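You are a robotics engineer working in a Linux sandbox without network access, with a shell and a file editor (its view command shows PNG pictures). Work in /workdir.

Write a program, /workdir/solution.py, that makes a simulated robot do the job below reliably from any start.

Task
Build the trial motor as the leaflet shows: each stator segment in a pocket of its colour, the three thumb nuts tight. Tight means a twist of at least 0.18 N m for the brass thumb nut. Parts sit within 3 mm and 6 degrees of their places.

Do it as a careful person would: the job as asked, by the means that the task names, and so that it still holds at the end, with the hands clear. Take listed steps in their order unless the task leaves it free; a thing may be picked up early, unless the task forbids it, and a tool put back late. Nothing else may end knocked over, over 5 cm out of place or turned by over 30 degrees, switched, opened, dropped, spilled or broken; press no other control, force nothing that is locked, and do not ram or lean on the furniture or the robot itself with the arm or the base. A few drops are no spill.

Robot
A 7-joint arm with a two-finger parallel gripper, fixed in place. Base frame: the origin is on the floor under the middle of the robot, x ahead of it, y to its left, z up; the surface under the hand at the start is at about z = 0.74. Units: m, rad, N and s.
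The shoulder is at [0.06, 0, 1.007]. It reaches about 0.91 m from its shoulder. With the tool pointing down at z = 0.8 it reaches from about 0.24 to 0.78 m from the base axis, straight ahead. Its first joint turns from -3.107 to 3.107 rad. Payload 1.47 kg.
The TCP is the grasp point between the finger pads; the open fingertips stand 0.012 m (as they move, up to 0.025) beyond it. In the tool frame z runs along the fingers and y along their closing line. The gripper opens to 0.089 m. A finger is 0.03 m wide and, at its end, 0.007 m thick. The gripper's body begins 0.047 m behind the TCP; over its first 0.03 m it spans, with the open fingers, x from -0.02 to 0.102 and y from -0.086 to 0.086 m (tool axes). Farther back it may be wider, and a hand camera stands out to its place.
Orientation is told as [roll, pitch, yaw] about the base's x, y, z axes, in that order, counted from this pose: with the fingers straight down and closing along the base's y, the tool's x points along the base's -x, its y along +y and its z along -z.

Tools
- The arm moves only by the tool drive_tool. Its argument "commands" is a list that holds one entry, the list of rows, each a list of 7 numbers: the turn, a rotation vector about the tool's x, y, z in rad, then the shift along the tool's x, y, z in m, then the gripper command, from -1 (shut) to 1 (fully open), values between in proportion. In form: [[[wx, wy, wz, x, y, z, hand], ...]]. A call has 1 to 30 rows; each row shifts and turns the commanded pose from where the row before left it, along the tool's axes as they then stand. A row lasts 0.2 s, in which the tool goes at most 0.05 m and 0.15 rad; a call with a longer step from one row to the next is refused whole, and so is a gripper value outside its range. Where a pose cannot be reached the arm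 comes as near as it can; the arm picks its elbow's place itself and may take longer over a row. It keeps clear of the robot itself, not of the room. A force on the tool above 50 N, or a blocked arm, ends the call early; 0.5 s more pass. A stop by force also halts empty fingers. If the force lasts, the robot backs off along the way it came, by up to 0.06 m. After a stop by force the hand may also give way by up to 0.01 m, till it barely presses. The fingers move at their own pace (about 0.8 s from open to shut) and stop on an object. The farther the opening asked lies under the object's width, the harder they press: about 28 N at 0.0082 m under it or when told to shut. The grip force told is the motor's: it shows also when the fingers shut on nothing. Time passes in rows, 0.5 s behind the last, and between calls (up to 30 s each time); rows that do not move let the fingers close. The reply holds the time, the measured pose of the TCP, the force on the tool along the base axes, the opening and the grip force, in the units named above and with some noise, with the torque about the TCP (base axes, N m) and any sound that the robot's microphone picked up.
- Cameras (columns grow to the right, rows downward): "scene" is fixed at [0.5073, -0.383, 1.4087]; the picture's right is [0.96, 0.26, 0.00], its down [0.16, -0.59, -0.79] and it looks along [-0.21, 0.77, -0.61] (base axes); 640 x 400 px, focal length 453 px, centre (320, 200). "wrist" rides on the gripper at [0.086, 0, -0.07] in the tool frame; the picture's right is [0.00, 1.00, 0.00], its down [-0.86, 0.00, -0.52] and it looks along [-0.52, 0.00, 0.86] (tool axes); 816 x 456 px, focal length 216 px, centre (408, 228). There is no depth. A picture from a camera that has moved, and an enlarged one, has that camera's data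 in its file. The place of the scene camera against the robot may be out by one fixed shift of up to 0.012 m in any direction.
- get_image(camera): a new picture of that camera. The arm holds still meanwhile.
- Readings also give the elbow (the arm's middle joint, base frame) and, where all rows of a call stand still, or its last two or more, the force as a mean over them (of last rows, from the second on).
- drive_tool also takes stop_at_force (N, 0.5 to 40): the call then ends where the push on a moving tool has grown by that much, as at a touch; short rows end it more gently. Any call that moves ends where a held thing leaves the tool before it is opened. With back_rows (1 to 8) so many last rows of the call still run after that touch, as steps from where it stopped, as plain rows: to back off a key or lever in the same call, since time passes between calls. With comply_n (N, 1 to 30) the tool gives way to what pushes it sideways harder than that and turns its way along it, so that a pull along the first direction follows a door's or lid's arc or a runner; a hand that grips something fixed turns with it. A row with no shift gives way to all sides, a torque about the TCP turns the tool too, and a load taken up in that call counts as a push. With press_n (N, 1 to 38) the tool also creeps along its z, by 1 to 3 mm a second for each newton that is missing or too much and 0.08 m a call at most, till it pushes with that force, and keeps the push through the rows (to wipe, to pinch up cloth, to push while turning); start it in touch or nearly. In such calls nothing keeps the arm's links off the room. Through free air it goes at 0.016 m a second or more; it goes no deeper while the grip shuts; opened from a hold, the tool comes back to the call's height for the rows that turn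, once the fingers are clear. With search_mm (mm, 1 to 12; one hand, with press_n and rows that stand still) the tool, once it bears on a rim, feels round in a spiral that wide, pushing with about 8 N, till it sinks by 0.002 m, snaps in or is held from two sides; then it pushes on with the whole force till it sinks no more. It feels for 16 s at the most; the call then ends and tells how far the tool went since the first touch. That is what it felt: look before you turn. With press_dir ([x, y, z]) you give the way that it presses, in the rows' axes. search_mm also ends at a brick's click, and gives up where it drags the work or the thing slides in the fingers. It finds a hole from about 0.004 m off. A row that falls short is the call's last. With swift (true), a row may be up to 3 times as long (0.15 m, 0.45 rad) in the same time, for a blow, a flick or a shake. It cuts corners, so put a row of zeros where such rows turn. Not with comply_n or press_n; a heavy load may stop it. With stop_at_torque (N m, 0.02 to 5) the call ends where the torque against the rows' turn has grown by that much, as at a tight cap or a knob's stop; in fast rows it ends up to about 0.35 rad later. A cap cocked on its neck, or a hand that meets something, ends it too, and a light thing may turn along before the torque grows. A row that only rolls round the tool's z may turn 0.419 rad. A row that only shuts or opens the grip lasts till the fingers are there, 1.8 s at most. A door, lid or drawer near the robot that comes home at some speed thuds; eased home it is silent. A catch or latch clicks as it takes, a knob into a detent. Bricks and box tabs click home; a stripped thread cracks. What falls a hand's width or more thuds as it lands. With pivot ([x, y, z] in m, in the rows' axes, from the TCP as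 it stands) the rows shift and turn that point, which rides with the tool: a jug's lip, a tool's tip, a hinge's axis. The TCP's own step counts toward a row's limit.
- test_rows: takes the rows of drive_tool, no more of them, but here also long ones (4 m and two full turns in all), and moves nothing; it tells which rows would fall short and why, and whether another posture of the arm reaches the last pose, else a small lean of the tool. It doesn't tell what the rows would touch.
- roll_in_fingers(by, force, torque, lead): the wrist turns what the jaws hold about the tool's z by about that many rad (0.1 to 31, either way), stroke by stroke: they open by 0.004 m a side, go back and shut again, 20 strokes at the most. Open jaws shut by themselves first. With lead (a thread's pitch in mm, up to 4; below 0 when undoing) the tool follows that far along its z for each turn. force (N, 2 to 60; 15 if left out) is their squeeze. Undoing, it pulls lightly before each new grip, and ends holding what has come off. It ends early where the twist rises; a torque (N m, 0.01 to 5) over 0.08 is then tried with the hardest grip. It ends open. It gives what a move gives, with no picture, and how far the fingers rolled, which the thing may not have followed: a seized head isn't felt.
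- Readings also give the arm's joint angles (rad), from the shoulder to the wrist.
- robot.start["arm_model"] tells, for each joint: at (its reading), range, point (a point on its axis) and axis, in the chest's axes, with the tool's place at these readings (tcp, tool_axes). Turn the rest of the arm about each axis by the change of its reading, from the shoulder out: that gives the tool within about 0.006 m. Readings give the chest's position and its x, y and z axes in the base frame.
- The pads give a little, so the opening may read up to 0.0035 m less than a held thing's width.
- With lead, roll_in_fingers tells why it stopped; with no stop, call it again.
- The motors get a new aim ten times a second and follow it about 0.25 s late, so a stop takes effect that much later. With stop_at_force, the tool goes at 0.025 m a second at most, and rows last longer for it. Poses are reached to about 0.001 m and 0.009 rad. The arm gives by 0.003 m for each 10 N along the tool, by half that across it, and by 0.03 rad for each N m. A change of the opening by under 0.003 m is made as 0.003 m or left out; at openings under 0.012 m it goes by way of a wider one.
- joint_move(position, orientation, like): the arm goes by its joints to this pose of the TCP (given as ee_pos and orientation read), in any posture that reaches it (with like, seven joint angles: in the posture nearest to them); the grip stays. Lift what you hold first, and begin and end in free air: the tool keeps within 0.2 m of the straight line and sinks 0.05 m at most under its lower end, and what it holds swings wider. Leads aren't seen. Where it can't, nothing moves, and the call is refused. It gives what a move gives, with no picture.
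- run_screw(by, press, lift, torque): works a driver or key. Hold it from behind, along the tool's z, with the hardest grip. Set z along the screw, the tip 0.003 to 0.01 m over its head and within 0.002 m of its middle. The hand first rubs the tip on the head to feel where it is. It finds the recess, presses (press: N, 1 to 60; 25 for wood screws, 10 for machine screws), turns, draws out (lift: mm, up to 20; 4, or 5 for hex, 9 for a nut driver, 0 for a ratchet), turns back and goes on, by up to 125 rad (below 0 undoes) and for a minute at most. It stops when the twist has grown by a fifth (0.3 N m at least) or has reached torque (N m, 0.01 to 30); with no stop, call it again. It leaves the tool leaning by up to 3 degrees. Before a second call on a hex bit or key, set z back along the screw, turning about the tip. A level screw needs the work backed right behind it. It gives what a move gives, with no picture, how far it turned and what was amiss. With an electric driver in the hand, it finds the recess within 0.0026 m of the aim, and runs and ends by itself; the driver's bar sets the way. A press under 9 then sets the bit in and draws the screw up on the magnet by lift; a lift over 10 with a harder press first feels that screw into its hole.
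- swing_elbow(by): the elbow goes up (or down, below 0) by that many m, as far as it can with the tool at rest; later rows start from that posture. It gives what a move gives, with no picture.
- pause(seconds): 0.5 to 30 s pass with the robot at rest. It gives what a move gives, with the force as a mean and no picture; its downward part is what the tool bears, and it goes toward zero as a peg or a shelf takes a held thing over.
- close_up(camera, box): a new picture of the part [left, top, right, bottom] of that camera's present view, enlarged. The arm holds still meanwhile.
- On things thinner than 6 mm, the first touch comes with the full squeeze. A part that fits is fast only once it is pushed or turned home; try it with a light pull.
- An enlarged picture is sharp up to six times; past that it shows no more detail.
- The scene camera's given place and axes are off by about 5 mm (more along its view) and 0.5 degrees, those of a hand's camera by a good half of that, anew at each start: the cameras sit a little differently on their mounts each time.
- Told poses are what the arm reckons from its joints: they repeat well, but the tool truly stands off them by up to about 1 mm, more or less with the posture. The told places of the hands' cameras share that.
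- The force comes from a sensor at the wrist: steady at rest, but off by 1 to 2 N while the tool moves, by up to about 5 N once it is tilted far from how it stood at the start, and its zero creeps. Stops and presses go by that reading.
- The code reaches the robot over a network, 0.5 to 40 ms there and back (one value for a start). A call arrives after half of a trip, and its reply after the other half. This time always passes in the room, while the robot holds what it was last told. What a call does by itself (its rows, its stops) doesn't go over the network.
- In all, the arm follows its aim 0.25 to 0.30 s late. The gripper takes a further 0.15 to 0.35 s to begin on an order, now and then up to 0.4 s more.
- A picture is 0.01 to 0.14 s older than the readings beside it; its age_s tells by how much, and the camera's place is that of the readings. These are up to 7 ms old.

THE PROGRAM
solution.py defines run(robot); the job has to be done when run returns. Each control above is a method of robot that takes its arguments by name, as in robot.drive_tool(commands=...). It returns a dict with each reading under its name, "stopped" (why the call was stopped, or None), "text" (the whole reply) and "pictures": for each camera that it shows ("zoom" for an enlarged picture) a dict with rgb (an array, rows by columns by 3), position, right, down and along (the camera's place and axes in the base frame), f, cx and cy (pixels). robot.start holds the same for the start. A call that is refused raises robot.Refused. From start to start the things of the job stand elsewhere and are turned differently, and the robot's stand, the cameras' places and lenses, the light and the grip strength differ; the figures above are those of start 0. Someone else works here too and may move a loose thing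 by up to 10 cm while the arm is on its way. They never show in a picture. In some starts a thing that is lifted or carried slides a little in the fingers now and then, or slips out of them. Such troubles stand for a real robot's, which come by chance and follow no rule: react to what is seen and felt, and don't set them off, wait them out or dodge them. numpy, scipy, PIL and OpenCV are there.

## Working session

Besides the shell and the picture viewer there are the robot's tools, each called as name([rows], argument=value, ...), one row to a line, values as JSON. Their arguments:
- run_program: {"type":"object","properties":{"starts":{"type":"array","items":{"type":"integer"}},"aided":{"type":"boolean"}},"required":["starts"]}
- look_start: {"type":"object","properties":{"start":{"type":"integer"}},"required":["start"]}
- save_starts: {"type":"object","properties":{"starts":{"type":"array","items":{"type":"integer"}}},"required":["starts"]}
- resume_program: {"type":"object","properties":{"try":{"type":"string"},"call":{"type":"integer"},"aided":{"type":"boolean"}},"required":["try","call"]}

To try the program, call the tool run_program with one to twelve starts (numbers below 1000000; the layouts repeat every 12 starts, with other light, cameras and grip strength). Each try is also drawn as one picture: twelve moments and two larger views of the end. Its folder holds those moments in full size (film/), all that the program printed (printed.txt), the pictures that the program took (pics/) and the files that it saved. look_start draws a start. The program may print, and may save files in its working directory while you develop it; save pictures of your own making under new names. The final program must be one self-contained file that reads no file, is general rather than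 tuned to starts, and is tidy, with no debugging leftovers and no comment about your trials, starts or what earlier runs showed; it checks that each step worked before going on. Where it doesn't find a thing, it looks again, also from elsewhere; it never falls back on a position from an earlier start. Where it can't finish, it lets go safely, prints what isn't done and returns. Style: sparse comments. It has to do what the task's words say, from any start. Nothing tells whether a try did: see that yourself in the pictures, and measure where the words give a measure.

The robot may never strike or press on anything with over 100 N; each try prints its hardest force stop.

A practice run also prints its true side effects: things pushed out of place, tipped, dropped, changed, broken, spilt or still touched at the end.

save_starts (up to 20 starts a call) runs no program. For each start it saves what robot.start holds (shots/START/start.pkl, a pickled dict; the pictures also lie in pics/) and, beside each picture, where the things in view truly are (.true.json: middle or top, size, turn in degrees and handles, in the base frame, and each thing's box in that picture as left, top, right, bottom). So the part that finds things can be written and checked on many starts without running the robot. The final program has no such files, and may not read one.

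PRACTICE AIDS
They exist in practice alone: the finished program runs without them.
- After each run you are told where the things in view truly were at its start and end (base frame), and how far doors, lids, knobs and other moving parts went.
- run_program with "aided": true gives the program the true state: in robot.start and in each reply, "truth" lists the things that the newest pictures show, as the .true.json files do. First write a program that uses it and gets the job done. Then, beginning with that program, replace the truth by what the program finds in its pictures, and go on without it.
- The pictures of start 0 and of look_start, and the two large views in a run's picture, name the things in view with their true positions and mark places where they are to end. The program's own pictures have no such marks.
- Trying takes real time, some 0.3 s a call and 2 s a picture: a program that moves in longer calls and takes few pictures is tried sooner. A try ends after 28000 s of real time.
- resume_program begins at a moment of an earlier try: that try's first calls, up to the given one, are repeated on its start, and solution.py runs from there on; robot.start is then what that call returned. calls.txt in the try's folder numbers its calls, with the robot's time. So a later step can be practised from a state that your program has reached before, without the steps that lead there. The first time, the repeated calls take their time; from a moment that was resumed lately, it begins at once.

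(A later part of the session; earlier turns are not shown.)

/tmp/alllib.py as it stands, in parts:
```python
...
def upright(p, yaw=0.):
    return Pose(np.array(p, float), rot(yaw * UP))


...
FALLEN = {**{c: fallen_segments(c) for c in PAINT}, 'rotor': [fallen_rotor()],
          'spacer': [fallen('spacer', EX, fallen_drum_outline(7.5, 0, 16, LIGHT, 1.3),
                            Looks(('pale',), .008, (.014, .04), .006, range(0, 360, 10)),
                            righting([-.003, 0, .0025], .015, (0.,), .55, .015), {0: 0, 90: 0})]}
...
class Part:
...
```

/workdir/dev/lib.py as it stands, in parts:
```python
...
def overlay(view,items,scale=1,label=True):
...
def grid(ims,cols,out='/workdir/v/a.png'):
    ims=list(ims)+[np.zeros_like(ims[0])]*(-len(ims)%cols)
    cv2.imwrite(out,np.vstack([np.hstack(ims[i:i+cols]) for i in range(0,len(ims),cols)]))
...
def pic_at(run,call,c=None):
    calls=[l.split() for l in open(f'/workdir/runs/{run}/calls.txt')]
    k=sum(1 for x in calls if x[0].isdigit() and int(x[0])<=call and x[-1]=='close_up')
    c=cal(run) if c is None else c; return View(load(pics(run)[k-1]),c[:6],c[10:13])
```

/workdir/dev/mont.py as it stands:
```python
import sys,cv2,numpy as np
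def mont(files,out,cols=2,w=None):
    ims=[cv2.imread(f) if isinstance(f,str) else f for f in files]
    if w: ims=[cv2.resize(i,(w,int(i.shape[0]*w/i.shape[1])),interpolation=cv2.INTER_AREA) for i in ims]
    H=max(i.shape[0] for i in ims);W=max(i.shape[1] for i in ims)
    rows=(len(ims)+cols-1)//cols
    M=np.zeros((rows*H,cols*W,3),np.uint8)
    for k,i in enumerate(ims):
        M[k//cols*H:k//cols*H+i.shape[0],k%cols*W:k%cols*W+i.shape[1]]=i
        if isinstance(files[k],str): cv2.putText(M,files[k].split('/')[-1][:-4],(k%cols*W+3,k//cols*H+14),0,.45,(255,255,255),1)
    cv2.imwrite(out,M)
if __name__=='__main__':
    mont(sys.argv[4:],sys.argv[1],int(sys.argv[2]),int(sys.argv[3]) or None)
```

run_program(starts=[5,6,0,8,11,3], aided=true)

```text
start 5: the program ran to its end; ended at 1440 s after 623 calls; force stops 1, the hardest at 50 N; side effects: none; picture: runs/023_start5/film.png
truly, at the start (base frame, m): trial motor housing middle [0.449, 0.449, 0.794], turned -45.0 degrees; red stator segment middle [0.292, 0.51, 0.762], turned 128.0 degrees; yellow stator segment middle [0.173, 0.702, 0.762], turned 10.0 degrees; blue stator segment middle [0.401, 0.794, 0.762], turned 98.0 degrees; red stator segment middle [0.106, 0.622, 0.762], turned 162.0 degrees; yellow stator segment middle [0.337, 0.619, 0.762], turned 100.0 degrees; blue stator segment middle [0.476, 0.64, 0.762], turned -105.0 degrees; red stator segment middle [0.35, 0.386, 0.762], turned 20.0 degrees; yellow stator segment middle [0.324, 0.722, 0.762], turned 125.0 degrees; blue stator segment middle [0.126, 0.536, 0.762], turned -103.0 degrees; motor bearing middle [0.253, 0.399, 0.748], turned 95.0 degrees; motor bearing middle [0.361, 0.291, 0.748], turned -135.0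 degrees; magnet rotor middle [0.853, 0.196, 0.764], turned -125.0 degrees; terminal ring middle [0.555, 0.22, 0.749], turned 35.0 degrees; three-armed end shield middle [0.708, 0.354, 0.749], turned 36.0 degrees; white spacer middle [0.651, 0.143, 0.748], turned -12.0 degrees
truly, at the end (base frame, m): trial motor housing middle [0.449, 0.449, 0.794], turned -45.0 degrees; red stator segment middle [0.477, 0.477, 0.792], turned -45.0 degrees; yellow stator segment middle [0.453, 0.49, 0.792], turned -5.0 degrees; blue stator segment middle [0.426, 0.482, 0.792], turned 35.0 degrees; red stator segment middle [0.459, 0.409, 0.792], turned -165.0 degrees; yellow stator segment middle [0.412, 0.432, 0.792], turned 115.0 degrees; blue stator segment middle [0.432, 0.412, 0.792], turned 154.0 degrees; red stator segment middle [0.41, 0.459, 0.792], turned 75.0 degrees; yellow stator segment middle [0.482, 0.426, 0.792], turned -125.0 degrees; blue stator segment middle [0.489, 0.453, 0.792], turned -85.0 degrees; motor bearing middle [0.449, 0.45, 0.852], turned 88.0 degrees; magnet rotor middle [0.449, 0.449, 0.819], turned -12.0 degrees; terminal ring middle [0.446, 0.461, 0.822], turned 75.0 degrees; three-armed end shield middle [0.446, 0.462, 0.843], turned 75.0 degrees; white spacer middle [0.488, 0.395, 0.826], turned 18.0 degrees; white spacer middle [0.383, 0.444, 0.826], turned -54.0 degrees
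Trying again, as the yellow is not between the fingers.
Trying again, as the rotor has slid in the fingers.
Trying again, as the nut has slid in the fingers.
The motor is built, and its nuts are tight.

start 6: the program ran to its end; ended at 1228 s after 619 calls; force stops 0; side effects: none; picture: runs/023_start6/film.png
truly, at the start (base frame, m): trial motor housing middle [0.378, 0.449, 0.794], turned -45.0 degrees; red stator segment middle [0.221, 0.427, 0.762], turned -35.0 degrees; yellow stator segment middle [0.294, 0.251, 0.762], turned -129.0 degrees; blue stator segment middle [0.015, 0.661, 0.762], turned -30.0 degrees; red stator segment middle [0.333, 0.675, 0.762], turned 76.0 degrees; yellow stator segment middle [0.175, 0.39, 0.762], turned -96.0 degrees; blue stator segment middle [0.445, 0.589, 0.762], turned 31.0 degrees; red stator segment middle [0.16, 0.811, 0.762], turned 131.0 degrees; yellow stator segment middle [0.258, 0.725, 0.762], turned 5.0 degrees; blue stator segment middle [0.484, 0.542, 0.762], turned -9.0 degrees; motor bearing middle [0.281, 0.346, 0.748], turned -173.0 degrees; motor bearing middle [0.16, 0.53, 0.748], turned 113.0 degrees; magnet rotor middle [0.788, 0.199, 0.764], turned -119.0 degrees; terminal ring middle [0.431, 0.208, 0.749], turned -177.0 degrees; three-armed end shield middle [0.573, 0.37, 0.749], turned -73.0 degrees; white spacer middle [0.724, 0.355, 0.748], turned -71.0 degrees
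truly, at the end (base frame, m): trial motor housing middle [0.378, 0.449, 0.794], turned -45.0 degrees; red stator segment middle [0.407, 0.477, 0.792], turned -45.0 degrees; yellow stator segment middle [0.411, 0.426, 0.792], turned -125.0 degrees; blue stator segment middle [0.418, 0.453, 0.792], turned -85.0 degrees; red stator segment middle [0.338, 0.459, 0.792], turned 75.0 degrees; yellow stator segment middle [0.382, 0.489, 0.792], turned -5.0 degrees; blue stator segment middle [0.355, 0.482, 0.792], turned 35.0 degrees; red stator segment middle [0.389, 0.409, 0.792], turned -165.0 degrees; yellow stator segment middle [0.341, 0.432, 0.792], turned 115.0 degrees; blue stator segment middle [0.361, 0.412, 0.792], turned 155.0 degrees; motor bearing middle [0.379, 0.449, 0.77], turned -144.0 degrees; motor bearing middle [0.171, 0.523, 0.748], turned 109.0 degrees; magnet rotor middle [0.254, 0.571, 0.764], turned -79.0 degrees; terminal ring middle [0.431, 0.208, 0.749], turned -177.0 degrees; three-armed end shield middle [0.573, 0.37, 0.749], turned -73.0 degrees; white spacer middle [0.724, 0.355, 0.748], turned -71.0 degrees
Trying again, as the bearing has left the fingers.
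Trying again, as the red has left the fingers.
Trying again, as the red has left the fingers.
Trying again, as the rotor has left the fingers.
Trying again, as the rotor is not found in reach.
Trying again, as the rotor is not found in reach.
Trying again, as the rotor is not found in reach.
Trying again, as the rotor is not found in reach.
Trying again, as the rotor is not found in reach.
Trying again, as the rotor is not found in reach.
Trying again, as the rotor is not found in reach.
Trying again, as the rotor is not found in reach.
Trying again, as the rotor is not found in reach.
Stopped, as the step with the rotor keeps failing. Not done: rotor, ring, spacer, spacer, spacer, shield, bearing, nut, nut, nut, the last check of the nuts.

start 0: the program ran to its end; ended at 1281 s after 515 calls; force stops 0; side effects: none; picture: runs/023_start0/film.png
truly, at the start (base frame, m): trial motor housing middle [0.308, 0.449, 0.794], turned -45.0 degrees; red stator segment middle [0.45, 0.518, 0.762], turned -33.0 degrees; yellow stator segment middle [0.125, 0.451, 0.762], turned -56.0 degrees; blue stator segment middle [0.125, 0.668, 0.762], turned -125.0 degrees; red stator segment middle [0.214, 0.609, 0.762], turned -87.0 degrees; yellow stator segment middle [0.214, 0.704, 0.762], turned -6.0 degrees; blue stator segment middle [-0.052, 0.567, 0.762], turned -65.0 degrees; red stator segment middle [0.091, 0.533, 0.762], turned 35.0 degrees; yellow stator segment middle [0.347, 0.639, 0.762], turned -59.0 degrees; blue stator segment middle [0.052, 0.685, 0.762], turned -120.0 degrees; motor bearing middle [0.02, 0.504, 0.748], turned 162.0 degrees; motor bearing middle [0.237, 0.367, 0.748], turned 118.0 degrees; magnet rotor middle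 [0.629, 0.214, 0.799], turned 55.0 degrees; terminal ring middle [0.337, 0.265, 0.749], turned 153.0 degrees; three-armed end shield middle [0.506, 0.388, 0.749], turned 25.0 degrees; white spacer middle [0.463, 0.162, 0.748], turned 165.0 degrees
truly, at the end (base frame, m): trial motor housing middle [0.308, 0.449, 0.794], turned -45.0 degrees; red stator segment middle [0.336, 0.478, 0.792], turned -45.0 degrees; yellow stator segment middle [0.341, 0.425, 0.792], turned -125.0 degrees; blue stator segment middle [0.29, 0.412, 0.792], turned 155.0 degrees; red stator segment middle [0.318, 0.41, 0.792], turned -165.0 degrees; yellow stator segment middle [0.271, 0.432, 0.792], turned 115.0 degrees; blue stator segment middle [0.349, 0.453, 0.792], turned -85.0 degrees; red stator segment middle [0.269, 0.459, 0.792], turned 75.0 degrees; yellow stator segment middle [0.311, 0.49, 0.792], turned -5.0 degrees; blue stator segment middle [0.284, 0.483, 0.792], turned 35.0 degrees; motor bearing middle [0.307, 0.449, 0.853], turned 150.0 degrees; magnet rotor middle [0.308, 0.449, 0.819], turned 88.0 degrees; terminal ring middle [0.299, 0.441, 0.822], turned -165.0 degrees; three-armed end shield middle [0.305, 0.462, 0.843], turned 75.0 degrees; white spacer middle [0.24, 0.443, 0.826], turned -58.0 degrees; white spacer middle [0.346, 0.394, 0.826], turned -41.0 degrees
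The motor is built, and its nuts are tight.

start 8: the program ran to its end; ended at 1528 s after 618 calls; force stops 0; side effects: none; picture: runs/023_start8/film.png
truly, at the start (base frame, m): trial motor housing middle [0.535, 0.15, 0.794], turned -90.0 degrees; red stator segment middle [0.39, 0.239, 0.762], turned -167.0 degrees; yellow stator segment middle [0.393, 0.515, 0.762], turned -66.0 degrees; blue stator segment middle [0.7, 0.512, 0.762], turned -126.0 degrees; red stator segment middle [0.398, 0.361, 0.762], turned 118.0 degrees; yellow stator segment middle [0.412, 0.447, 0.762], turned 129.0 degrees; blue stator segment middle [0.329, 0.266, 0.762], turned -111.0 degrees; red stator segment middle [0.507, 0.294, 0.762], turned -22.0 degrees; yellow stator segment middle [0.615, 0.443, 0.762], turned 127.0 degrees; blue stator segment middle [0.601, 0.292, 0.762], turned -130.0 degrees; motor bearing middle [0.69, 0.344, 0.748], turned -75.0 degrees; motor bearing middle [0.578, 0.366, 0.748], turned 47.0 degrees; magnet rotor middle [0.367, 0.046, 0.799], turned 28.0 degrees; terminal ring middle [0.463, -0.117, 0.749], turned 2.0 degrees; three-armed end shield middle [0.643, -0.043, 0.749], turned -118.0 degrees; white spacer middle [0.538, -0.227, 0.748], turned -30.0 degrees
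truly, at the end (base frame, m): trial motor housing middle [0.535, 0.15, 0.794], turned -90.0 degrees; red stator segment middle [0.514, 0.186, 0.792], turned 30.0 degrees; yellow stator segment middle [0.542, 0.11, 0.792], turned -170.0 degrees; blue stator segment middle [0.542, 0.19, 0.792], turned -10.0 degrees; red stator segment middle [0.515, 0.114, 0.792], turned 150.0 degrees; yellow stator segment middle [0.497, 0.164, 0.792], turned 70.0 degrees; blue stator segment middle [0.496, 0.136, 0.792], turned 110.0 degrees; red stator segment middle [0.575, 0.15, 0.792], turned -90.0 degrees; yellow stator segment middle [0.566, 0.176, 0.792], turned -50.0 degrees; blue stator segment middle [0.566, 0.124, 0.792], turned -131.0 degrees; motor bearing middle [0.535, 0.15, 0.852], turned -90.0 degrees; magnet rotor middle [0.535, 0.15, 0.819], turned 40.0 degrees; terminal ring middle [0.542, 0.161, 0.822], turned 30.0 degrees; three-armed end shield middle [0.541, 0.138, 0.843], turned -90.0 degrees; white spacer middle [0.523, 0.084, 0.826], turned 68.0 degrees; brass thumb nut middle [0.484, 0.193, 0.848], turned -152.0 degrees
Trying again, as the red has slid in the fingers.
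Trying again, as the yellow has slid in the fingers.
Trying again, as the yellow has left the fingers.
Trying again, as the yellow has left the fingers.
Trying again, as the yellow has left the fingers.
The motor is built, and its nuts are tight.

start 11: the program ran to its end; ended at 1657 s after 929 calls; force stops 1, the hardest at 58 N; side effects: none; picture: runs/023_start11/film.png
truly, at the start (base frame, m): trial motor housing middle [0.414, 0.414, 0.794], turned -45.0 degrees; red stator segment middle [0.247, 0.491, 0.762], turned 47.0 degrees; yellow stator segment middle [0.284, 0.691, 0.762], turned 11.0 degrees; blue stator segment middle [0.373, 0.692, 0.762], turned 157.0 degrees; red stator segment middle [0.122, 0.695, 0.762], turned -52.0 degrees; yellow stator segment middle [0.496, 0.496, 0.762], turned -33.0 degrees; blue stator segment middle [0.192, 0.414, 0.762], turned 89.0 degrees; red stator segment middle [0.337, 0.556, 0.762], turned -137.0 degrees; yellow stator segment middle [0.13, 0.54, 0.762], turned -91.0 degrees; blue stator segment middle [0.427, 0.602, 0.762], turned -24.0 degrees; motor bearing middle [0.117, 0.469, 0.748], turned -120.0 degrees; motor bearing middle [0.323, 0.635, 0.748], turned -67.0 degrees; magnet rotor middle [0.797, 0.163, 0.799], turned 37.0 degrees; terminal ring middle [0.423, 0.241, 0.749], turned 138.0 degrees; three-armed end shield middle [0.598, 0.351, 0.749], turned 120.0 degrees; white spacer middle [0.491, 0.065, 0.748], turned 36.0 degrees
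truly, at the end (base frame, m): trial motor housing middle [0.414, 0.414, 0.794], turned -45.0 degrees; red stator segment middle [0.373, 0.424, 0.792], turned 75.0 degrees; yellow stator segment middle [0.377, 0.397, 0.792], turned 115.0 degrees; blue stator segment middle [0.396, 0.376, 0.792], turned 155.0 degrees; red stator segment middle [0.443, 0.443, 0.792], turned -44.0 degrees; yellow stator segment middle [0.418, 0.455, 0.792], turned -5.0 degrees; blue stator segment middle [0.39, 0.448, 0.792], turned 35.0 degrees; red stator segment middle [0.425, 0.374, 0.792], turned -165.0 degrees; yellow stator segment middle [0.447, 0.39, 0.792], turned -125.0 degrees; blue stator segment middle [0.454, 0.418, 0.792], turned -85.0 degrees; motor bearing middle [0.414, 0.415, 0.852], turned -165.0 degrees; magnet rotor middle [0.414, 0.414, 0.819], turned 64.0 degrees; terminal ring middle [0.404, 0.406, 0.822], turned -165.0 degrees; three-armed end shield middle [0.404, 0.405, 0.843], turned -165.0 degrees; white spacer middle [0.442, 0.475, 0.826], turned 80.0 degrees; white spacer middle [0.346, 0.408, 0.826], turned 43.0 degrees
Trying again, as the bearing has left the fingers.
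Trying again, as the red has left the fingers.
Trying again, as the red has left the fingers.
Trying again, as the red has left the fingers.
Trying again, as the arm was stopped: the arm fell short.
Trying again, as the arm was stopped: the arm fell short.
Trying again, as the shield has left the fingers.
Trying again, as the nut has left the fingers.
Trying again, as the nut does not go into its seat.
Trying again, as the nut does not go into its seat.
Trying again, as the nut does not go into its seat.
Trying again, as the nut does not go into its seat.
Trying again, as the nut does not go into its seat.
Trying again, as the nut does not go into its seat.
Trying again, as the nut does not go into its seat.
Trying again, as the nut does not go into its seat.
Trying again, as the nut is not between the fingers.
Trying again, as the nut does not go into its seat.
Stopped, as the step with the nut keeps failing. Not done: nut, the last check of the nuts.

start 3: the program ran to its end; ended at 1320 s after 525 calls; force stops 0; side effects: none; picture: runs/023_start3/film.png
truly, at the start (base frame, m): trial motor housing middle [0.343, 0.414, 0.794], turned -45.0 degrees; red stator segment middle [0.237, 0.575, 0.762], turned -95.0 degrees; yellow stator segment middle [0.164, 0.405, 0.762], turned 5.0 degrees; blue stator segment middle [0.303, 0.651, 0.762], turned -120.0 degrees; red stator segment middle [0.015, 0.536, 0.762], turned -1.0 degrees; yellow stator segment middle [0.161, 0.664, 0.762], turned -103.0 degrees; blue stator segment middle [0.101, 0.598, 0.762], turned 105.0 degrees; red stator segment middle [0.049, 0.678, 0.762], turned 76.0 degrees; yellow stator segment middle [0.422, 0.539, 0.762], turned 176.0 degrees; blue stator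 segment middle [0.196, 0.719, 0.762], turned -165.0 degrees; motor bearing middle [0.37, 0.571, 0.748], turned -39.0 degrees; motor bearing middle [0.223, 0.275, 0.748], turned 78.0 degrees; magnet rotor middle [0.542, 0.034, 0.799], turned -17.0 degrees; terminal ring middle [0.448, 0.214, 0.749], turned 51.0 degrees; three-armed end shield middle [0.542, 0.337, 0.749], turned -137.0 degrees; white spacer middle [0.601, 0.132, 0.748], turned 35.0 degrees
truly, at the end (base frame, m): trial motor housing middle [0.343, 0.414, 0.794], turned -45.0 degrees; red stator segment middle [0.353, 0.374, 0.792], turned -165.0 degrees; yellow stator segment middle [0.347, 0.454, 0.792], turned -5.0 degrees; blue stator segment middle [0.384, 0.417, 0.792], turned -86.0 degrees; red stator segment middle [0.372, 0.443, 0.792], turned -45.0 degrees; yellow stator segment middle [0.376, 0.391, 0.792], turned -126.0 degrees; blue stator segment middle [0.32, 0.447, 0.792], turned 35.0 degrees; red stator segment middle [0.303, 0.425, 0.792], turned 75.0 degrees; yellow stator segment middle [0.305, 0.397, 0.792], turned 115.0 degrees; blue stator segment middle [0.326, 0.377, 0.792], turned 155.0 degrees; motor bearing middle [0.343, 0.414, 0.852], turned 76.0 degrees; magnet rotor middle [0.343, 0.414, 0.819], turned 29.0 degrees; terminal ring middle [0.341, 0.426, 0.822], turned 75.0 degrees; three-armed end shield middle [0.333, 0.405, 0.843], turned -165.0 degrees; white spacer middle [0.276, 0.407, 0.826], turned 54.0 degrees; brass thumb nut middle [0.371, 0.474, 0.848], turned 73.0 degrees
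Trying again, as the nut is not between the fingers.
The motor is built, and its nuts are tight.
```

```bash
cd /workdir && cat > dev/ev.sh <<'E'
#!/bin/bash
# usage: ev.sh run pattern before after [max]
grep -n -E -B$3 -A$4 -- "$2" /workdir/runs/$1/log.txt | grep -v ' notice  |' | sed -E 's/^[0-9]+[-:]//; s/; the commanded pose is now the measured one//; s/drive_tool stopped in //; s/ rights \(\)//; s/true-est/te/; s/ +/ /g' | cut -c1-175 | head -${5:-70}
E
chmod +x dev/ev.sh; echo == 5; dev/ev.sh 023_start5 '---- rotor' 0 16 34;  dev/ev.sh 023_start5 'SLID|50 N|!! .*force' 2 3 | tail -24; echo == 6; dev/ev.sh 023_start6 '---- rotor' 0 16 30
```

```text
== 5
#279 ---- rotor
#281 t454 notice rot/0/92(855,197) nut79(846,169) | 10
#281 t454 approach rot/0/92(855,197) lean 0.80 tw 0.9 cost 1.6 open 64 suits 0 te [-2.3 -1.1 -0.1] yaw -125.0 tilt 90
#285 t462 take w47.2 F[ 0. -0.5 -5. ] q[-0.6 -0.3 1.3]
#293 t477 put_down rot/0/100(209,515) q[-0.7 -0.4 0.4]
#295 t482 notice bea94(252,398) | 10
#297 t487 notice rot/0/98(210,515) bea97(252,399) | 10
 joint_move #299 [ 1.2 0.1 0. 1.7 -0. 1.3 -1.7]
#301 t497 notice bea93(252,398) | 10
#303 t502 notice rot/0/99(209,515) bea93(252,399) | 10
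#305 t509 notice rot/0/65(209,515) bea94(252,398) | 10
#305 t509 approach rot/0/65(209,515) lean 0.52 tw -0.0 cost 0.0 open 28 suits 1 te [-0.9 -1.8 -0.2] yaw -15.0 tilt 90
#309 t515 take w11.5 F[ 0.1 -0.5 -4.8] q[-0.1 0.1 -0. ]
#311 t520 measure_load SLID 0.17 0.60 d[11.5 -0.6 20.2] r[ 0. 16.4 0.5] w11.5 te [-0.1 -0.8 0.1] yaw 3.0 tilt 16
#316 t529 put_down rot100(359,588) q[-0.6 0.8 -0.6]
#316 ---- rotor
#318 t532 notice rot87(359,586) | 10
 joint_move #320 [ 1.1 0.1 0. 1.7 -0. 1.3 0. ]
#322 t539 notice rot87(359,586) | 10
#322 t539 approach rot87(359,586) lean 0.00 tw -0.0 cost 0.0 open 28 suits 1 te [-0.1 -0.6 -0.2] yaw 7.0 tilt 0
#326 t545 take w11.5 F[-0.1 -0.2 -5.1] q[ 0.1 -0. 0. ]
#328 t548 measure_load 1.00 d[-0.3 -0.1 0.1] r[ 0. -0. 0.] w11.5 te [-0.9 -0.8 0.1] yaw -11.0 tilt 0
#331 t553 foot 22.2 F[ 0.5 0. -0.9]
#334 t556 inspect rotor 0.91 high -1.4 te [-0.7 -0.6 -0.2] yaw -12.0 tilt 0
#337 ---- ring
#339 t566 notice rin99(550,209) | 10
#339 t566 approach rin99(550,209) lean 0.00 tw 1.3 cost 0.0 open 28 suits 1 te [-6.2 5.4 0.7] yaw 35.0 tilt 0
#344 t573 take w56.0 F[-0.2 -0.1 -1.2] q[-0.4 0.3 1.1]
#346 t577 measure_load 0.94 d[-0.2 -0.7 -0.9] r[-0.2 0.7 -0.7] w56.0 te [-8. 0.3 0.4] yaw 76.0 tilt 1
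#351 t583 foot 74.0 F[ 0. 0.4 -0.5]
#354 t586 inspect ring 0.81 high -0.1 te [-8.6 1. -0.7] yaw 75.0 tilt 0
#356 ---- spacer
#42 t100 measure_load 0.95 d[-0.2 -0.5 0.4] r[-0. 0.1 0. ] w31.1 te [-1.1 -1.3 -0.1] yaw -101.0 tilt 0
#45 t103 foot 26.3 F[-1.5 -2. 6.4]
 !! #48 row 1: the force on the tool passed its limit at 50 N (the readings are from after the stop); the c
#49 t107 push left -1.8 w30.8
#64 t123 push left 3.9 w0.0
#67 t126 press proud -0.1
--
#305 t509 approach rot/0/65(209,515) lean 0.52 tw -0.0 cost 0.0 open 28 suits 1 te [-0.9 -1.8 -0.2] yaw -15.0 tilt 90
#309 t515 take w11.5 F[ 0.1 -0.5 -4.8] q[-0.1 0.1 -0. ]
#311 t520 measure_load SLID 0.17 0.60 d[11.5 -0.6 20.2] r[ 0. 16.4 0.5] w11.5 te [-0.1 -0.8 0.1] yaw 3.0 tilt 16
#316 t529 put_down rot100(359,588) q[-0.6 0.8 -0.6]
#316 ---- rotor
#318 t532 notice rot87(359,586) | 10
--
#570 t1174 measure_load 0.59 0.72 d[ 0.2 -0.1 0. ] r[-0. 0. 0.] w25.6 
#573 t1178 foot 108.1 F[0.5 1.8 0.5]
#575 t1179 measure_load SLID 0.56 0.71 d[-2.3 0.8 4.6] r[ 0. 1.4 -0. ] w25.6 
#579 t1187 put_down nut100(359,588) q[-0.3 0.3 1.4]
#580 ---- nut
#582 t1192 notice nut68(362,587) | 1
== 6
#306 ---- rotor
#308 t540 notice rot/0/93(788,198) spa100(817,309) | 11
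#308 t540 approach rot/0/93(788,198) lean 0.35 tw 0.8 cost 0.7 open 64 suits 0 te [-0.5 1. 0.2] yaw -119.0 tilt 90
#316 t551 take w41.3 F[ 0.1 0.6 -0.3] q[-0.2 -0.2 1. ]
 !! #317 row 1: the held thing left the tool
#317 t552 put_down RAISES the rotor has left the fingers [768.5 209.1 824.3] w0.0
#320 t559 notice shi77(563,377) rot/0/98(790,202) nut83(550,98) nut81(643,184) spa100(723,354) spa100(817,309) spa100(672,111) | 11
#320 ---- rotor
#322 t564 notice rot/0/92(789,202) spa100(817,309) | 11
#322 t564 approach rot/0/92(789,202) lean 0.35 tw 0.8 cost 0.7 open 64 suits 0 te [0.1 1. 0.3] yaw -119.0 tilt 90
#326 t571 take w47.5 F[-0.3 0.3 -5. ] q[-0.2 -0.2 1. ]
#330 t582 put_down rot/0/100(252,583) q[ 0. -0.5 1.5]
#332 t585 notice bea89(169,522) | 11
#334 t589 notice rot/0/96(254,570) bea100(170,522) | 11
#336 t594 notice bea95(169,521) | 11
#338 t598 notice rot/0/97(254,569) bea100(170,522) | 11
#340 t603 notice bea95(169,522) | 11
#342 t608 notice rot/0/97(254,570) bea100(170,522) | 11
#344 t612 notice bea97(169,522) | 11
#346 t617 notice rot/0/94(255,570) bea100(170,522) | 11
#348 t622 notice bea97(169,521) | 11
#350 t626 notice rot/0/95(254,570) bea100(170,522) | 11
#352 t631 notice bea93(169,521) | 11
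#354 t635 notice rot/0/97(254,570) bea100(170,522) | 11
--
#362 ---- rotor
#364 t658 notice bea94(169,522) | 11
#366 t662 notice rot/0/96(254,569) bea100(170,522) | 11
#368 t666 notice bea94(169,522) | 11
#370 t671 notice rot/0/98(254,570) bea100(170,522) | 11
```

```bash
cd /workdir && echo == 11;  dev/ev.sh 023_start11 'fell short' 7 3 30; dev/ev.sh 023_start11 '---- shield' 0 52 62
```

```text
== 11
#180 t330 put_down red/4/100(598,227) q[-0.4 0.3 1.4]
#182 t335 notice shi89(607,343) red/4/74(598,228) nut81(576,142) | 20
#182 t335 approach red/4/74(598,228) lean 0.43 tw -0.1 cost 0.0 open 46 suits 0 rights (1.05,) te [ 1.8 -1.3 -5.5] yaw 113.0 tilt 90
#186 t342 take w30.1 F[-0.1 -0.6 -2.8] q[ 0. 0.3 -0.3]
#191 t352 put_down red100(575,213) q[ 1.1 0.3 -0.9]
#193 t356 notice red89(577,215) nut77(576,142) spa100(513,156) | 20
 ~~ #194 out of reach, approached as far as the arm can: row 4 (row 4: joint 6 at its end (1 is at the shoulder); short by 0.008 m and 0.017 rad)
#194 t358 approach RAISES the arm was stopped: the arm fell short [574.5 214.1 924.4] w46.4
 ~~ #196 out of reach, approached as far as the arm can: row 1 (row 1: joint 6 at its end (1 is at the shoulder); short by 0.016 m and 0.0 rad)
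 ~~ #197 out of reach, approached as far as the arm can: row 1 (row 1: joint 6 at its end (1 is at the shoulder); short by 0.009 m and 0.017 rad)
 joint_move #198 [ 0.4 0.2 0. 1.9 -0. 1.1 0. ]
#445 ---- shield
#447 t746 notice shi81(607,343) | 8
#447 t746 approach shi81(607,343) lean 0.00 tw 1.3 cost 0.0 open 60 suits 1 te [-3.8 -8.6 0.3] yaw 120.0 tilt 0
#451 t751 take w43.2 F[-1.2 -0.4 -2. ] q[-0.1 0.1 1.2]
 !! #452 row 4: the held thing left the tool
#455 t756 notice shi70(605,341) | 5
#455 ---- shield
#457 t760 notice shi82(605,341) | 5
#457 t760 approach shi82(605,341) lean 0.00 tw 1.7 cost 0.0 open 60 suits 1 te [-4.4 -8.4 0.8] yaw 122.0 tilt 0
#462 t766 take w43.2 F[-1.3 -0.4 -1.9] q[-0.2 0.1 1.7]
#464 t770 measure_load 0.88 d[-0.8 -0.3 -0.1] r[ 0.2 0. -0. ] w43.2 te [ 8. -7.2 0.2] yaw -165.0 tilt 0
#466 t774 foot 93.9 F[-1.3 -0.5 -1.4]
#469 t776 inspect shield 0.62 high 0.2 te [ 7.9 -7.2 0.2] yaw -165.0 tilt 0
#471 ---- bearing
#473 t783 notice bea95(116,469) | 4
#473 t783 approach bea95(116,469) lean 0.00 tw 1.3 cost 0.0 open 48 suits 1 te [0.4 0.5 0.2] yaw -131.0 tilt 0
#477 t789 take w31.4 F[-1.2 -0.5 -1.4] q[ 0.3 -0.2 1.4]
#479 t792 measure_load 0.95 d[-0.5 0.3 0.3] r[-0. 0.1 0. ] w31.4 te [ 0.9 -0.3 0.2] yaw -167.0 tilt 0
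#481 t795 foot 129.1 F[-0.8 0. -3.8]
#490 t802 push left -1.0 w30.7
#505 t822 push left 4.3 w15.4
#508 t825 press proud 0.2
#510 ---- nut
#512 t832 notice nut74(577,142) nut74(552,82) | 3
#512 t832 approach nut74(577,142) lean 0.00 tw 1.3 cost 0.0 open 42 suits 1 
#517 t839 take w25.9 F[-1. 0. -0.8] q[-0.1 0.1 1.2]
#519 t842 measure_load 0.80 d[-0.4 0.2 -0.1] r[ 0. -0. -0.] w25.9 
#521 t845 foot 105.9 F[-0.9 0.1 -0.5]
 roll 13.003 6 [452.2 358.6 875.5]
 roll 13.003 5 [452.1 359. 870.8]
 !! #527 roll_in_fingers the twist at the wrist rose to the torque asked for
 roll 10.175 6 [452.4 358.7 870.3]
#527 t1005 turn 36.2
#530 t1007 inspect nut 0.72 high -0.6 
#532 ---- nut
#534 t1018 notice nut74(730,0) | 2
#534 t1018 approach nut74(730,0) lean 0.00 tw -1.3 cost 0.0 open 42 suits 1 
#538 t1022 take w25.6 F[-0.7 -0.3 -1.6] q[ 0.1 -0.1 -1.3]
 !! #539 row 5: the held thing left the tool
#542 t1028 notice nut77(790,-5) nut74(552,83) | 2
#542 ---- nut
#544 t1032 notice nut75(551,82) | 2
#544 t1032 approach nut75(551,82) lean 0.00 tw -1.7 cost 0.0 open 42 suits 1 
#550 t1039 take w25.6 F[-0.9 -0.1 -1.6] q[ 0.2 -0.1 -1.6]
#552 t1043 measure_load 0.68 0.72 d[ 0.9 -0.5 -0. ] r[ 0. -0. -0.] w25.6 
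#554 t1046 foot 105.9 F[-0.7 0. -0.3]
 roll 13.003 5 [346.9 408. 876. ]
 roll 13.003 5 [346.8 408.2 870.9]
 !! #559 roll_in_fingers it turns too hard, or the strokes slip, at about 0.26 N m
 roll 10.716 6 [347. 407.6 871.8]
 !! #561 roll_in_fingers the twist at the wrist rose to the torque asked for
 roll 0.017 2 [346. 408. 872.1]
#561 t1215 turn 36.7
#564 t1217 inspect nut 0.76 high -0.7 
#566 ---- nut
#568 t1226 notice nut79(795,-6) | 1
#568 t1226 approach nut79(795,-6) lean 0.35 tw 0.1 cost 0.7 open 42 suits 0 
#572 t1230 take w25.9 F[-0.5 -0.5 -1.7] q[ 0.1 -0.2 0.2]
#580 t1241 put_down nut100(716,65) q[ 0.2 -0.2 0.2]
```

```bash
cd /workdir && dev/ev.sh 023_start11 '#580 t1241' 0 16; grep -n -B3 -A3 'passed its limit' runs/023_start11/log.txt | cut -c1-150; sed -n '/^#45 /,/^#49 /p' runs/023_start5/trace.txt | sed 's/ q .*//; s/  */ /g'; dev/ev.sh 023_start3 'not between' 9 14;  dev/ev.sh 023_start8 'SLID' 3 1; grep -h turn runs/023_start{0,3,5,8}/log.txt | grep -v roll | awk '{printf "%s ", $4}'
cat > dev/t9.py <<'E'
from lib import *
ims=[]
for call in (568,582,588):
    try:
        v=pic_at('023_start11',call); ims.append(cv2.resize(overlay(v,[]),None,fx=.7,fy=.7,interpolation=cv2.INTER_AREA))
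    except Exception as e: print(e)
v=pic_at('023_start6',332); ims.append(cv2.resize(overlay(v,[Part(FALLEN['rotor'][0],upright([.254,.57,.74],np.radians(11)))]),None,fx=.7,fy=.7,interpolation=cv2.INTER_AREA))
grid(ims,2)
E
cd dev; python3 t9.py
```

```text
#580 t1241 put_down nut100(716,65) q[ 0.2 -0.2 0.2]
#582 t1244 notice nut75(718,66) | 1
#582 t1244 approach nut75(718,66) lean 0.00 tw 0.0 cost 0.0 open 42 suits 1 
#587 t1249 take w25.9 F[-0.2 0.1 -1.7] q[ 0.2 -0.2 0.1]
#589 t1254 measure_load 0.11 0.28 d[0. 0. 0.] r[0. 0. 0.] w25.9 
#591 t1257 foot 108.5 F[-0.8 0.3 -0.3]
#593 t1258 measure_load 0.31 0.32 d[0. 0. 0.] r[0. 0. 0.] w25.9 
#596 t1261 foot 108.1 F[-0.8 -0.8 -0.5]
#598 t1262 measure_load 0.33 0.30 d[0. 0. 0.] r[0. 0. 0.] w25.9 
#601 t1266 foot 107.6 F[-0.1 0.1 -1.1]
#603 t1267 measure_load 0.35 0.34 d[0. 0. 0.] r[0. 0. 0.] w25.9 
#605 t1269 foot 107.7 F[-0.4 -0.1 -1. ]
#607 t1270 measure_load 0.24 0.35 d[0. 0. 0.] r[0. 0. 0.] w25.9 
#609 t1273 foot 107.7 F[-0.7 -0.2 -0.3]
#615 t1283 put_down nut100(348,566) q[ 0.2 -0.2 1.7]
#616 ---- nut
#618 t1288 notice nut79(348,565) | 1
15-#59 t123 foot 26.7 F[-0.1 -0.5  0.5]
16-#64 t127 push left -1.8 w31.4
17-#76 t141 push left 4.1 w0.0
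18:   !! #78 drive_tool stopped in row 1: the force on the tool passed its limit at 58 N (the readings are from after the stop); the c
19-#79 t145 press proud -0.1
20-#81 ---- red
21-#83 t152 notice yel98(129,540) red91(246,491) blu82(190,414) | 19
#45 103.4 drive 2 [449.5 449.7 800.8] [ -0.4 -0.2 179.8] F [-1.5 -2. 6.4] T [-6. 7. 1.] w31.1 g28
#46 104.2 drive 1 [449.9 449.9 799.8] [ -0.6 0. 179.9] F [-1.5 -1.1 11.1] T [-6. 7. 3.] w31.1 g28
#47 104.9 drive 1 [450.1 449.8 799.2] [ -0.8 0.1 179.9] F [-1.7 -2.3 15.3] T [-7. 7. 6.] w31.1 g28
#48 105.9 drive 1 [448.9 448.7 795.5] [ -0.7 0.1 179.8] F [ 0. -0.2 0.4] T [-3. 4. 0.] w30.8 g28
#49 106.6 drive 1 [449.8 449.1 795.2] [ -0.7 0.1 179.8] F [-0.1 0.2 0.1] T [-2. 2. 0.] w30.8 g28
 roll 13.003 5 [276.4 407.6 875.2]
 roll 13.003 5 [276.2 407.6 872.8]
 !! #441 roll_in_fingers the twist at the wrist rose to the torque asked for
 roll 11.589 6 [276.2 408. 872.1]
#441 t835 turn 37.6
#444 t837 inspect nut 0.76 high -0.4 
#448 ---- nut
#450 t849 notice nut74(676,48) | 2
#450 t849 approach nut74(676,48) lean 0.00 tw 1.5 cost 0.0 open 42 suits 1 
#455 t856 take RAISES the nut is not between the fingers [677.1 49. 772.2] w42.4
#456 ---- nut
#458 t861 notice nut74(386,114) | 2
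#458 t861 approach nut74(386,114) lean 0.00 tw 1.4 cost 0.0 open 42 suits 1 
#462 t866 take w26.0 F[ 0.3 0.8 -1.2] q[0.2 0. 1.4]
#464 t870 measure_load 0.70 0.64 d[-1.3 0.4 0. ] r[ 0. 0. -0.] w26.0 
#466 t872 foot 106.2 F[ 1.1 1.2 -2. ]
 roll 13.003 5 [381.2 359. 875.6]
 roll 13.003 5 [381.5 358.8 871.5]
 !! #471 roll_in_fingers the twist at the wrist rose to the torque asked for
 roll 10.228 6 [381. 358.6 870.9]
#471 t1033 turn 36.2
#474 t1035 inspect nut 0.74 high -0.4 
#476 ---- nut
#478 t1043 notice nut66(630,92) | 1
#87 t154 notice blu91(328,266) red91(397,361) | 18
#87 t154 approach red91(397,361) lean 0.00 tw 1.9 cost 0.0 open 46 suits 1 te [ 0.8 -0.7 -0.2] yaw 118.0 tilt 0
#91 t159 take w29.9 F[ 0.2 0. -1.6] q[ 0.3 -0.1 2. ]
#93 t163 measure_load SLID 0.50 0.74 d[-11.4 0.2 1.3] r[ 0.3 -19.5 1. ] w29.9 te [ 4. -2.3 -2. ] yaw 150.0 tilt 0
#99 t173 put_down red100(545,-23) q[-0.1 -0. 0. ]
--
#142 t240 notice yel88(411,446) yel77(392,515) | 16
#142 t240 approach yel88(411,446) lean 0.00 tw -1.3 cost 0.0 open 46 suits 1 te [ 1. 0. -0.2] yaw 129.0 tilt 0
#147 t246 take w29.9 F[-0.2 0.3 -2. ] q[ 0.3 -0.2 -1.2]
#149 t251 measure_load SLID 0.46 0.65 d[-10.5 -1.8 1.7] r[ 1.1 -16.8 0. ] w29.9 te [ 2.5 2.1 -0.6] yaw 70.0 tilt 0
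#157 t262 put_down yel100(490,320) q[ 0.1 -0.1 0. ]
36.4 36.9 39.0 0.2 0.0 0.5 37.6 36.2 38.3 0.3 0.3 0.0 37.7 36.2 38.3 0.0 0.0 0.5 37.7 37.6 37.5 0.0 0.4 5.9 0.0 0.4 0.4 
```

View /workdir/v/a.png

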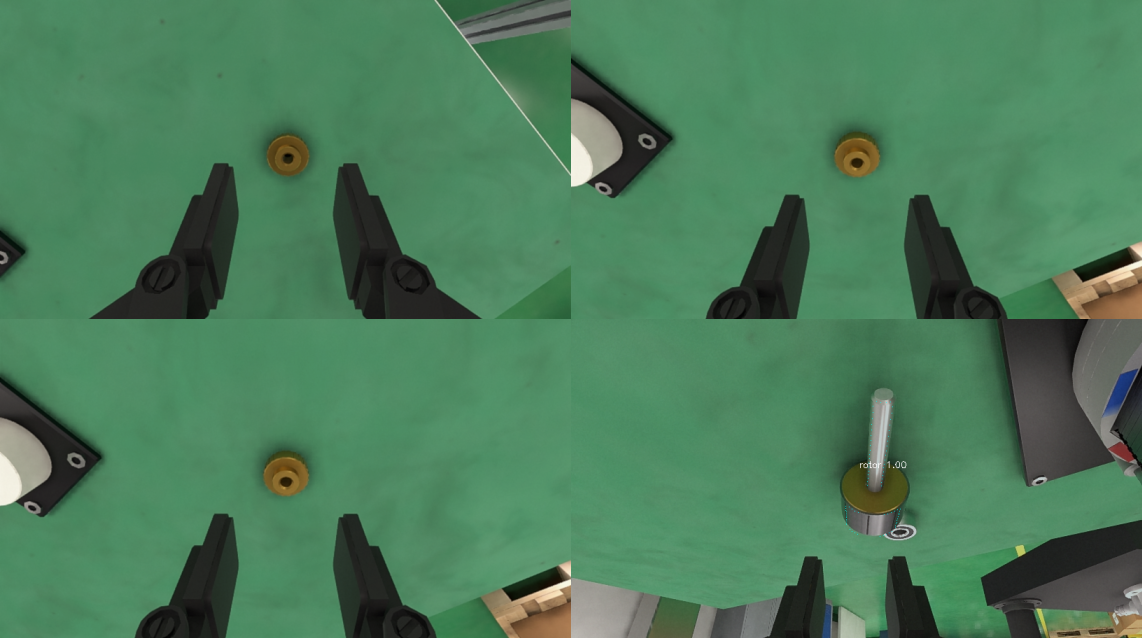

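```bash
cd /workdir && sed -n '/^#74 /,/^#79 /p' runs/023_start11/trace.txt | sed 's/ q .*//; s/  */ /g'; sed -n '/^#186 /,/^#198 /p' runs/023_start11/trace.txt | sed 's/ F .* q / q /; s/  */ /g' | cut -c1-130; grep -B7 -A3 'turn 5.9' runs/023_start8/log.txt | cut -c1-140
cat > dev/t9.py <<'E'
from lib import *
ims=[]
for run,call in (('023_start8',93),('023_start8',149),('023_start5',570),('023_start5',575)):
    v=pic_at(run,call); ims.append(overlay(v,[])[60:400,150:670])
grid(ims,2)
E
cd dev; python3 t9.py
```

```text
#74 139.2 drive 1 [413.3 413.3 802.3] [ -1.2 0.4 179.5] F [-2.8 -4.5 35.9] T [-20. 39. -2.] w0.0 g22
#75 140.0 drive 1 [413.2 413.2 802.3] [ -1.5 0.5 179.5] F [-3.5 -5.1 43.3] T [-20. 47. -3.] w0.0 g22
#76 141.4 drive 4 [411.7 413.2 802.4] [ -0.1 -0.1 179.6] F [-0.2 -1. -0.4] T [15. -3. 0.] w0.0 g21
#77 142.3 drive 2 [411.6 413.5 806.8] [ -0.1 -0.2 179.6] F [-0.3 -0.4 -1. ] T [ 6. -3. 0.] w0.0 g20
#78 143.4 drive 1 [415.5 413.7 802.2] [ -0.1 -0.2 -179.9] F [-0.8 -0.1 0.9] T [6. 1. 0.] w0.0 g21
#79 145.0 drive 5 [415.3 412.3 862.1] [ -0.4 0. -180. ] F [-0.7 -0.2 -0.6] T [ 3. -10. 0.] w0.0 g20
#186 342.2 drive 4 [604.3 217.8 816.9] [ -20.6 -13.7 -152.4] q 0.26 0.81 0.01 1.29 0.30 1.36 -0.28 
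#187 346.8 drive 19 [556.4 205.5 795. ] [ -0.2 59.7 -157.4] q -0.51 1.11 1.01 2.48 0.24 -1.18 -0.97 
#188 347.7 drive 2 [556.4 205.6 794.5] [ 0.1 60.3 -157.1] q -0.50 1.13 1.00 2.48 0.22 -1.20 -0.97 
#189 349.6 drive 2 [556.9 206.9 773.2] [ 0.1 60.4 -157. ] q -0.47 1.18 0.94 2.44 0.16 -1.22 -0.96 stopped in row 2: the force on t
#190 350.7 drive 1 [557. 205.5 773.1] [ 0.1 60.4 -157.1] q -0.47 1.18 0.94 2.44 0.16 -1.22 -0.96 
#191 352.1 drive 4 [557. 205.5 826.6] [ 0.1 60.4 -157.1] q -0.54 1.02 1.07 2.52 0.30 -1.15 -0.95 
#192 355.8 drive 15 [575.1 214.5 853.3] [ 0. 0. -157.] q 0.09 1.23 1.09 0.80 2.15 -1.50 -2.76 
#194 357.6 drive 10 [574.5 214.1 924.4] [ 0.1 1. -157. ] q 0.24 1.20 1.04 0.45 2.19 -1.67 -2.92 
#195 358.7 drive 2 [573.8 213.3 929.3] [ 0.2 1.2 -157.1] q 0.23 1.19 1.04 0.47 2.20 -1.67 -2.91 
#196 359.5 drive 7 [573.9 213.4 930.5] [ 0.2 1.2 -157.1] q 0.23 1.19 1.04 0.46 2.20 -1.67 -2.91 
#197 360.3 drive 6 [572.5 214.5 941.8] [ 0.4 1.9 -157.1] q 0.22 1.16 1.03 0.50 2.22 -1.67 -2.89 
#198 365.1 joint 0 [539.6 199.9 941.6] [ 0.1 -0.1 -157.3] q 0.37 0.19 0.03 1.88 -0.01 1.07 0.01 
   roll 0.017 2 [483.4 193.3 870.8]
#579 t1370 turn 0.0
   !! #587 roll_in_fingers the twist at the wrist rose to the torque asked for
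   roll 0.384 2 [523.2  84.3 869.8]
#587 t1392 turn 0.4
   !! #594 roll_in_fingers the twist at the wrist rose to the torque asked for
   roll 5.934 8 [596.9 173.1 871.1]
#594 t1458 turn 5.9
   !! #600 roll_in_fingers the twist at the wrist rose to the torque asked for
   roll 0.017 2 [483.6 193.2 870.4]
#600 t1477 turn 0.0
```

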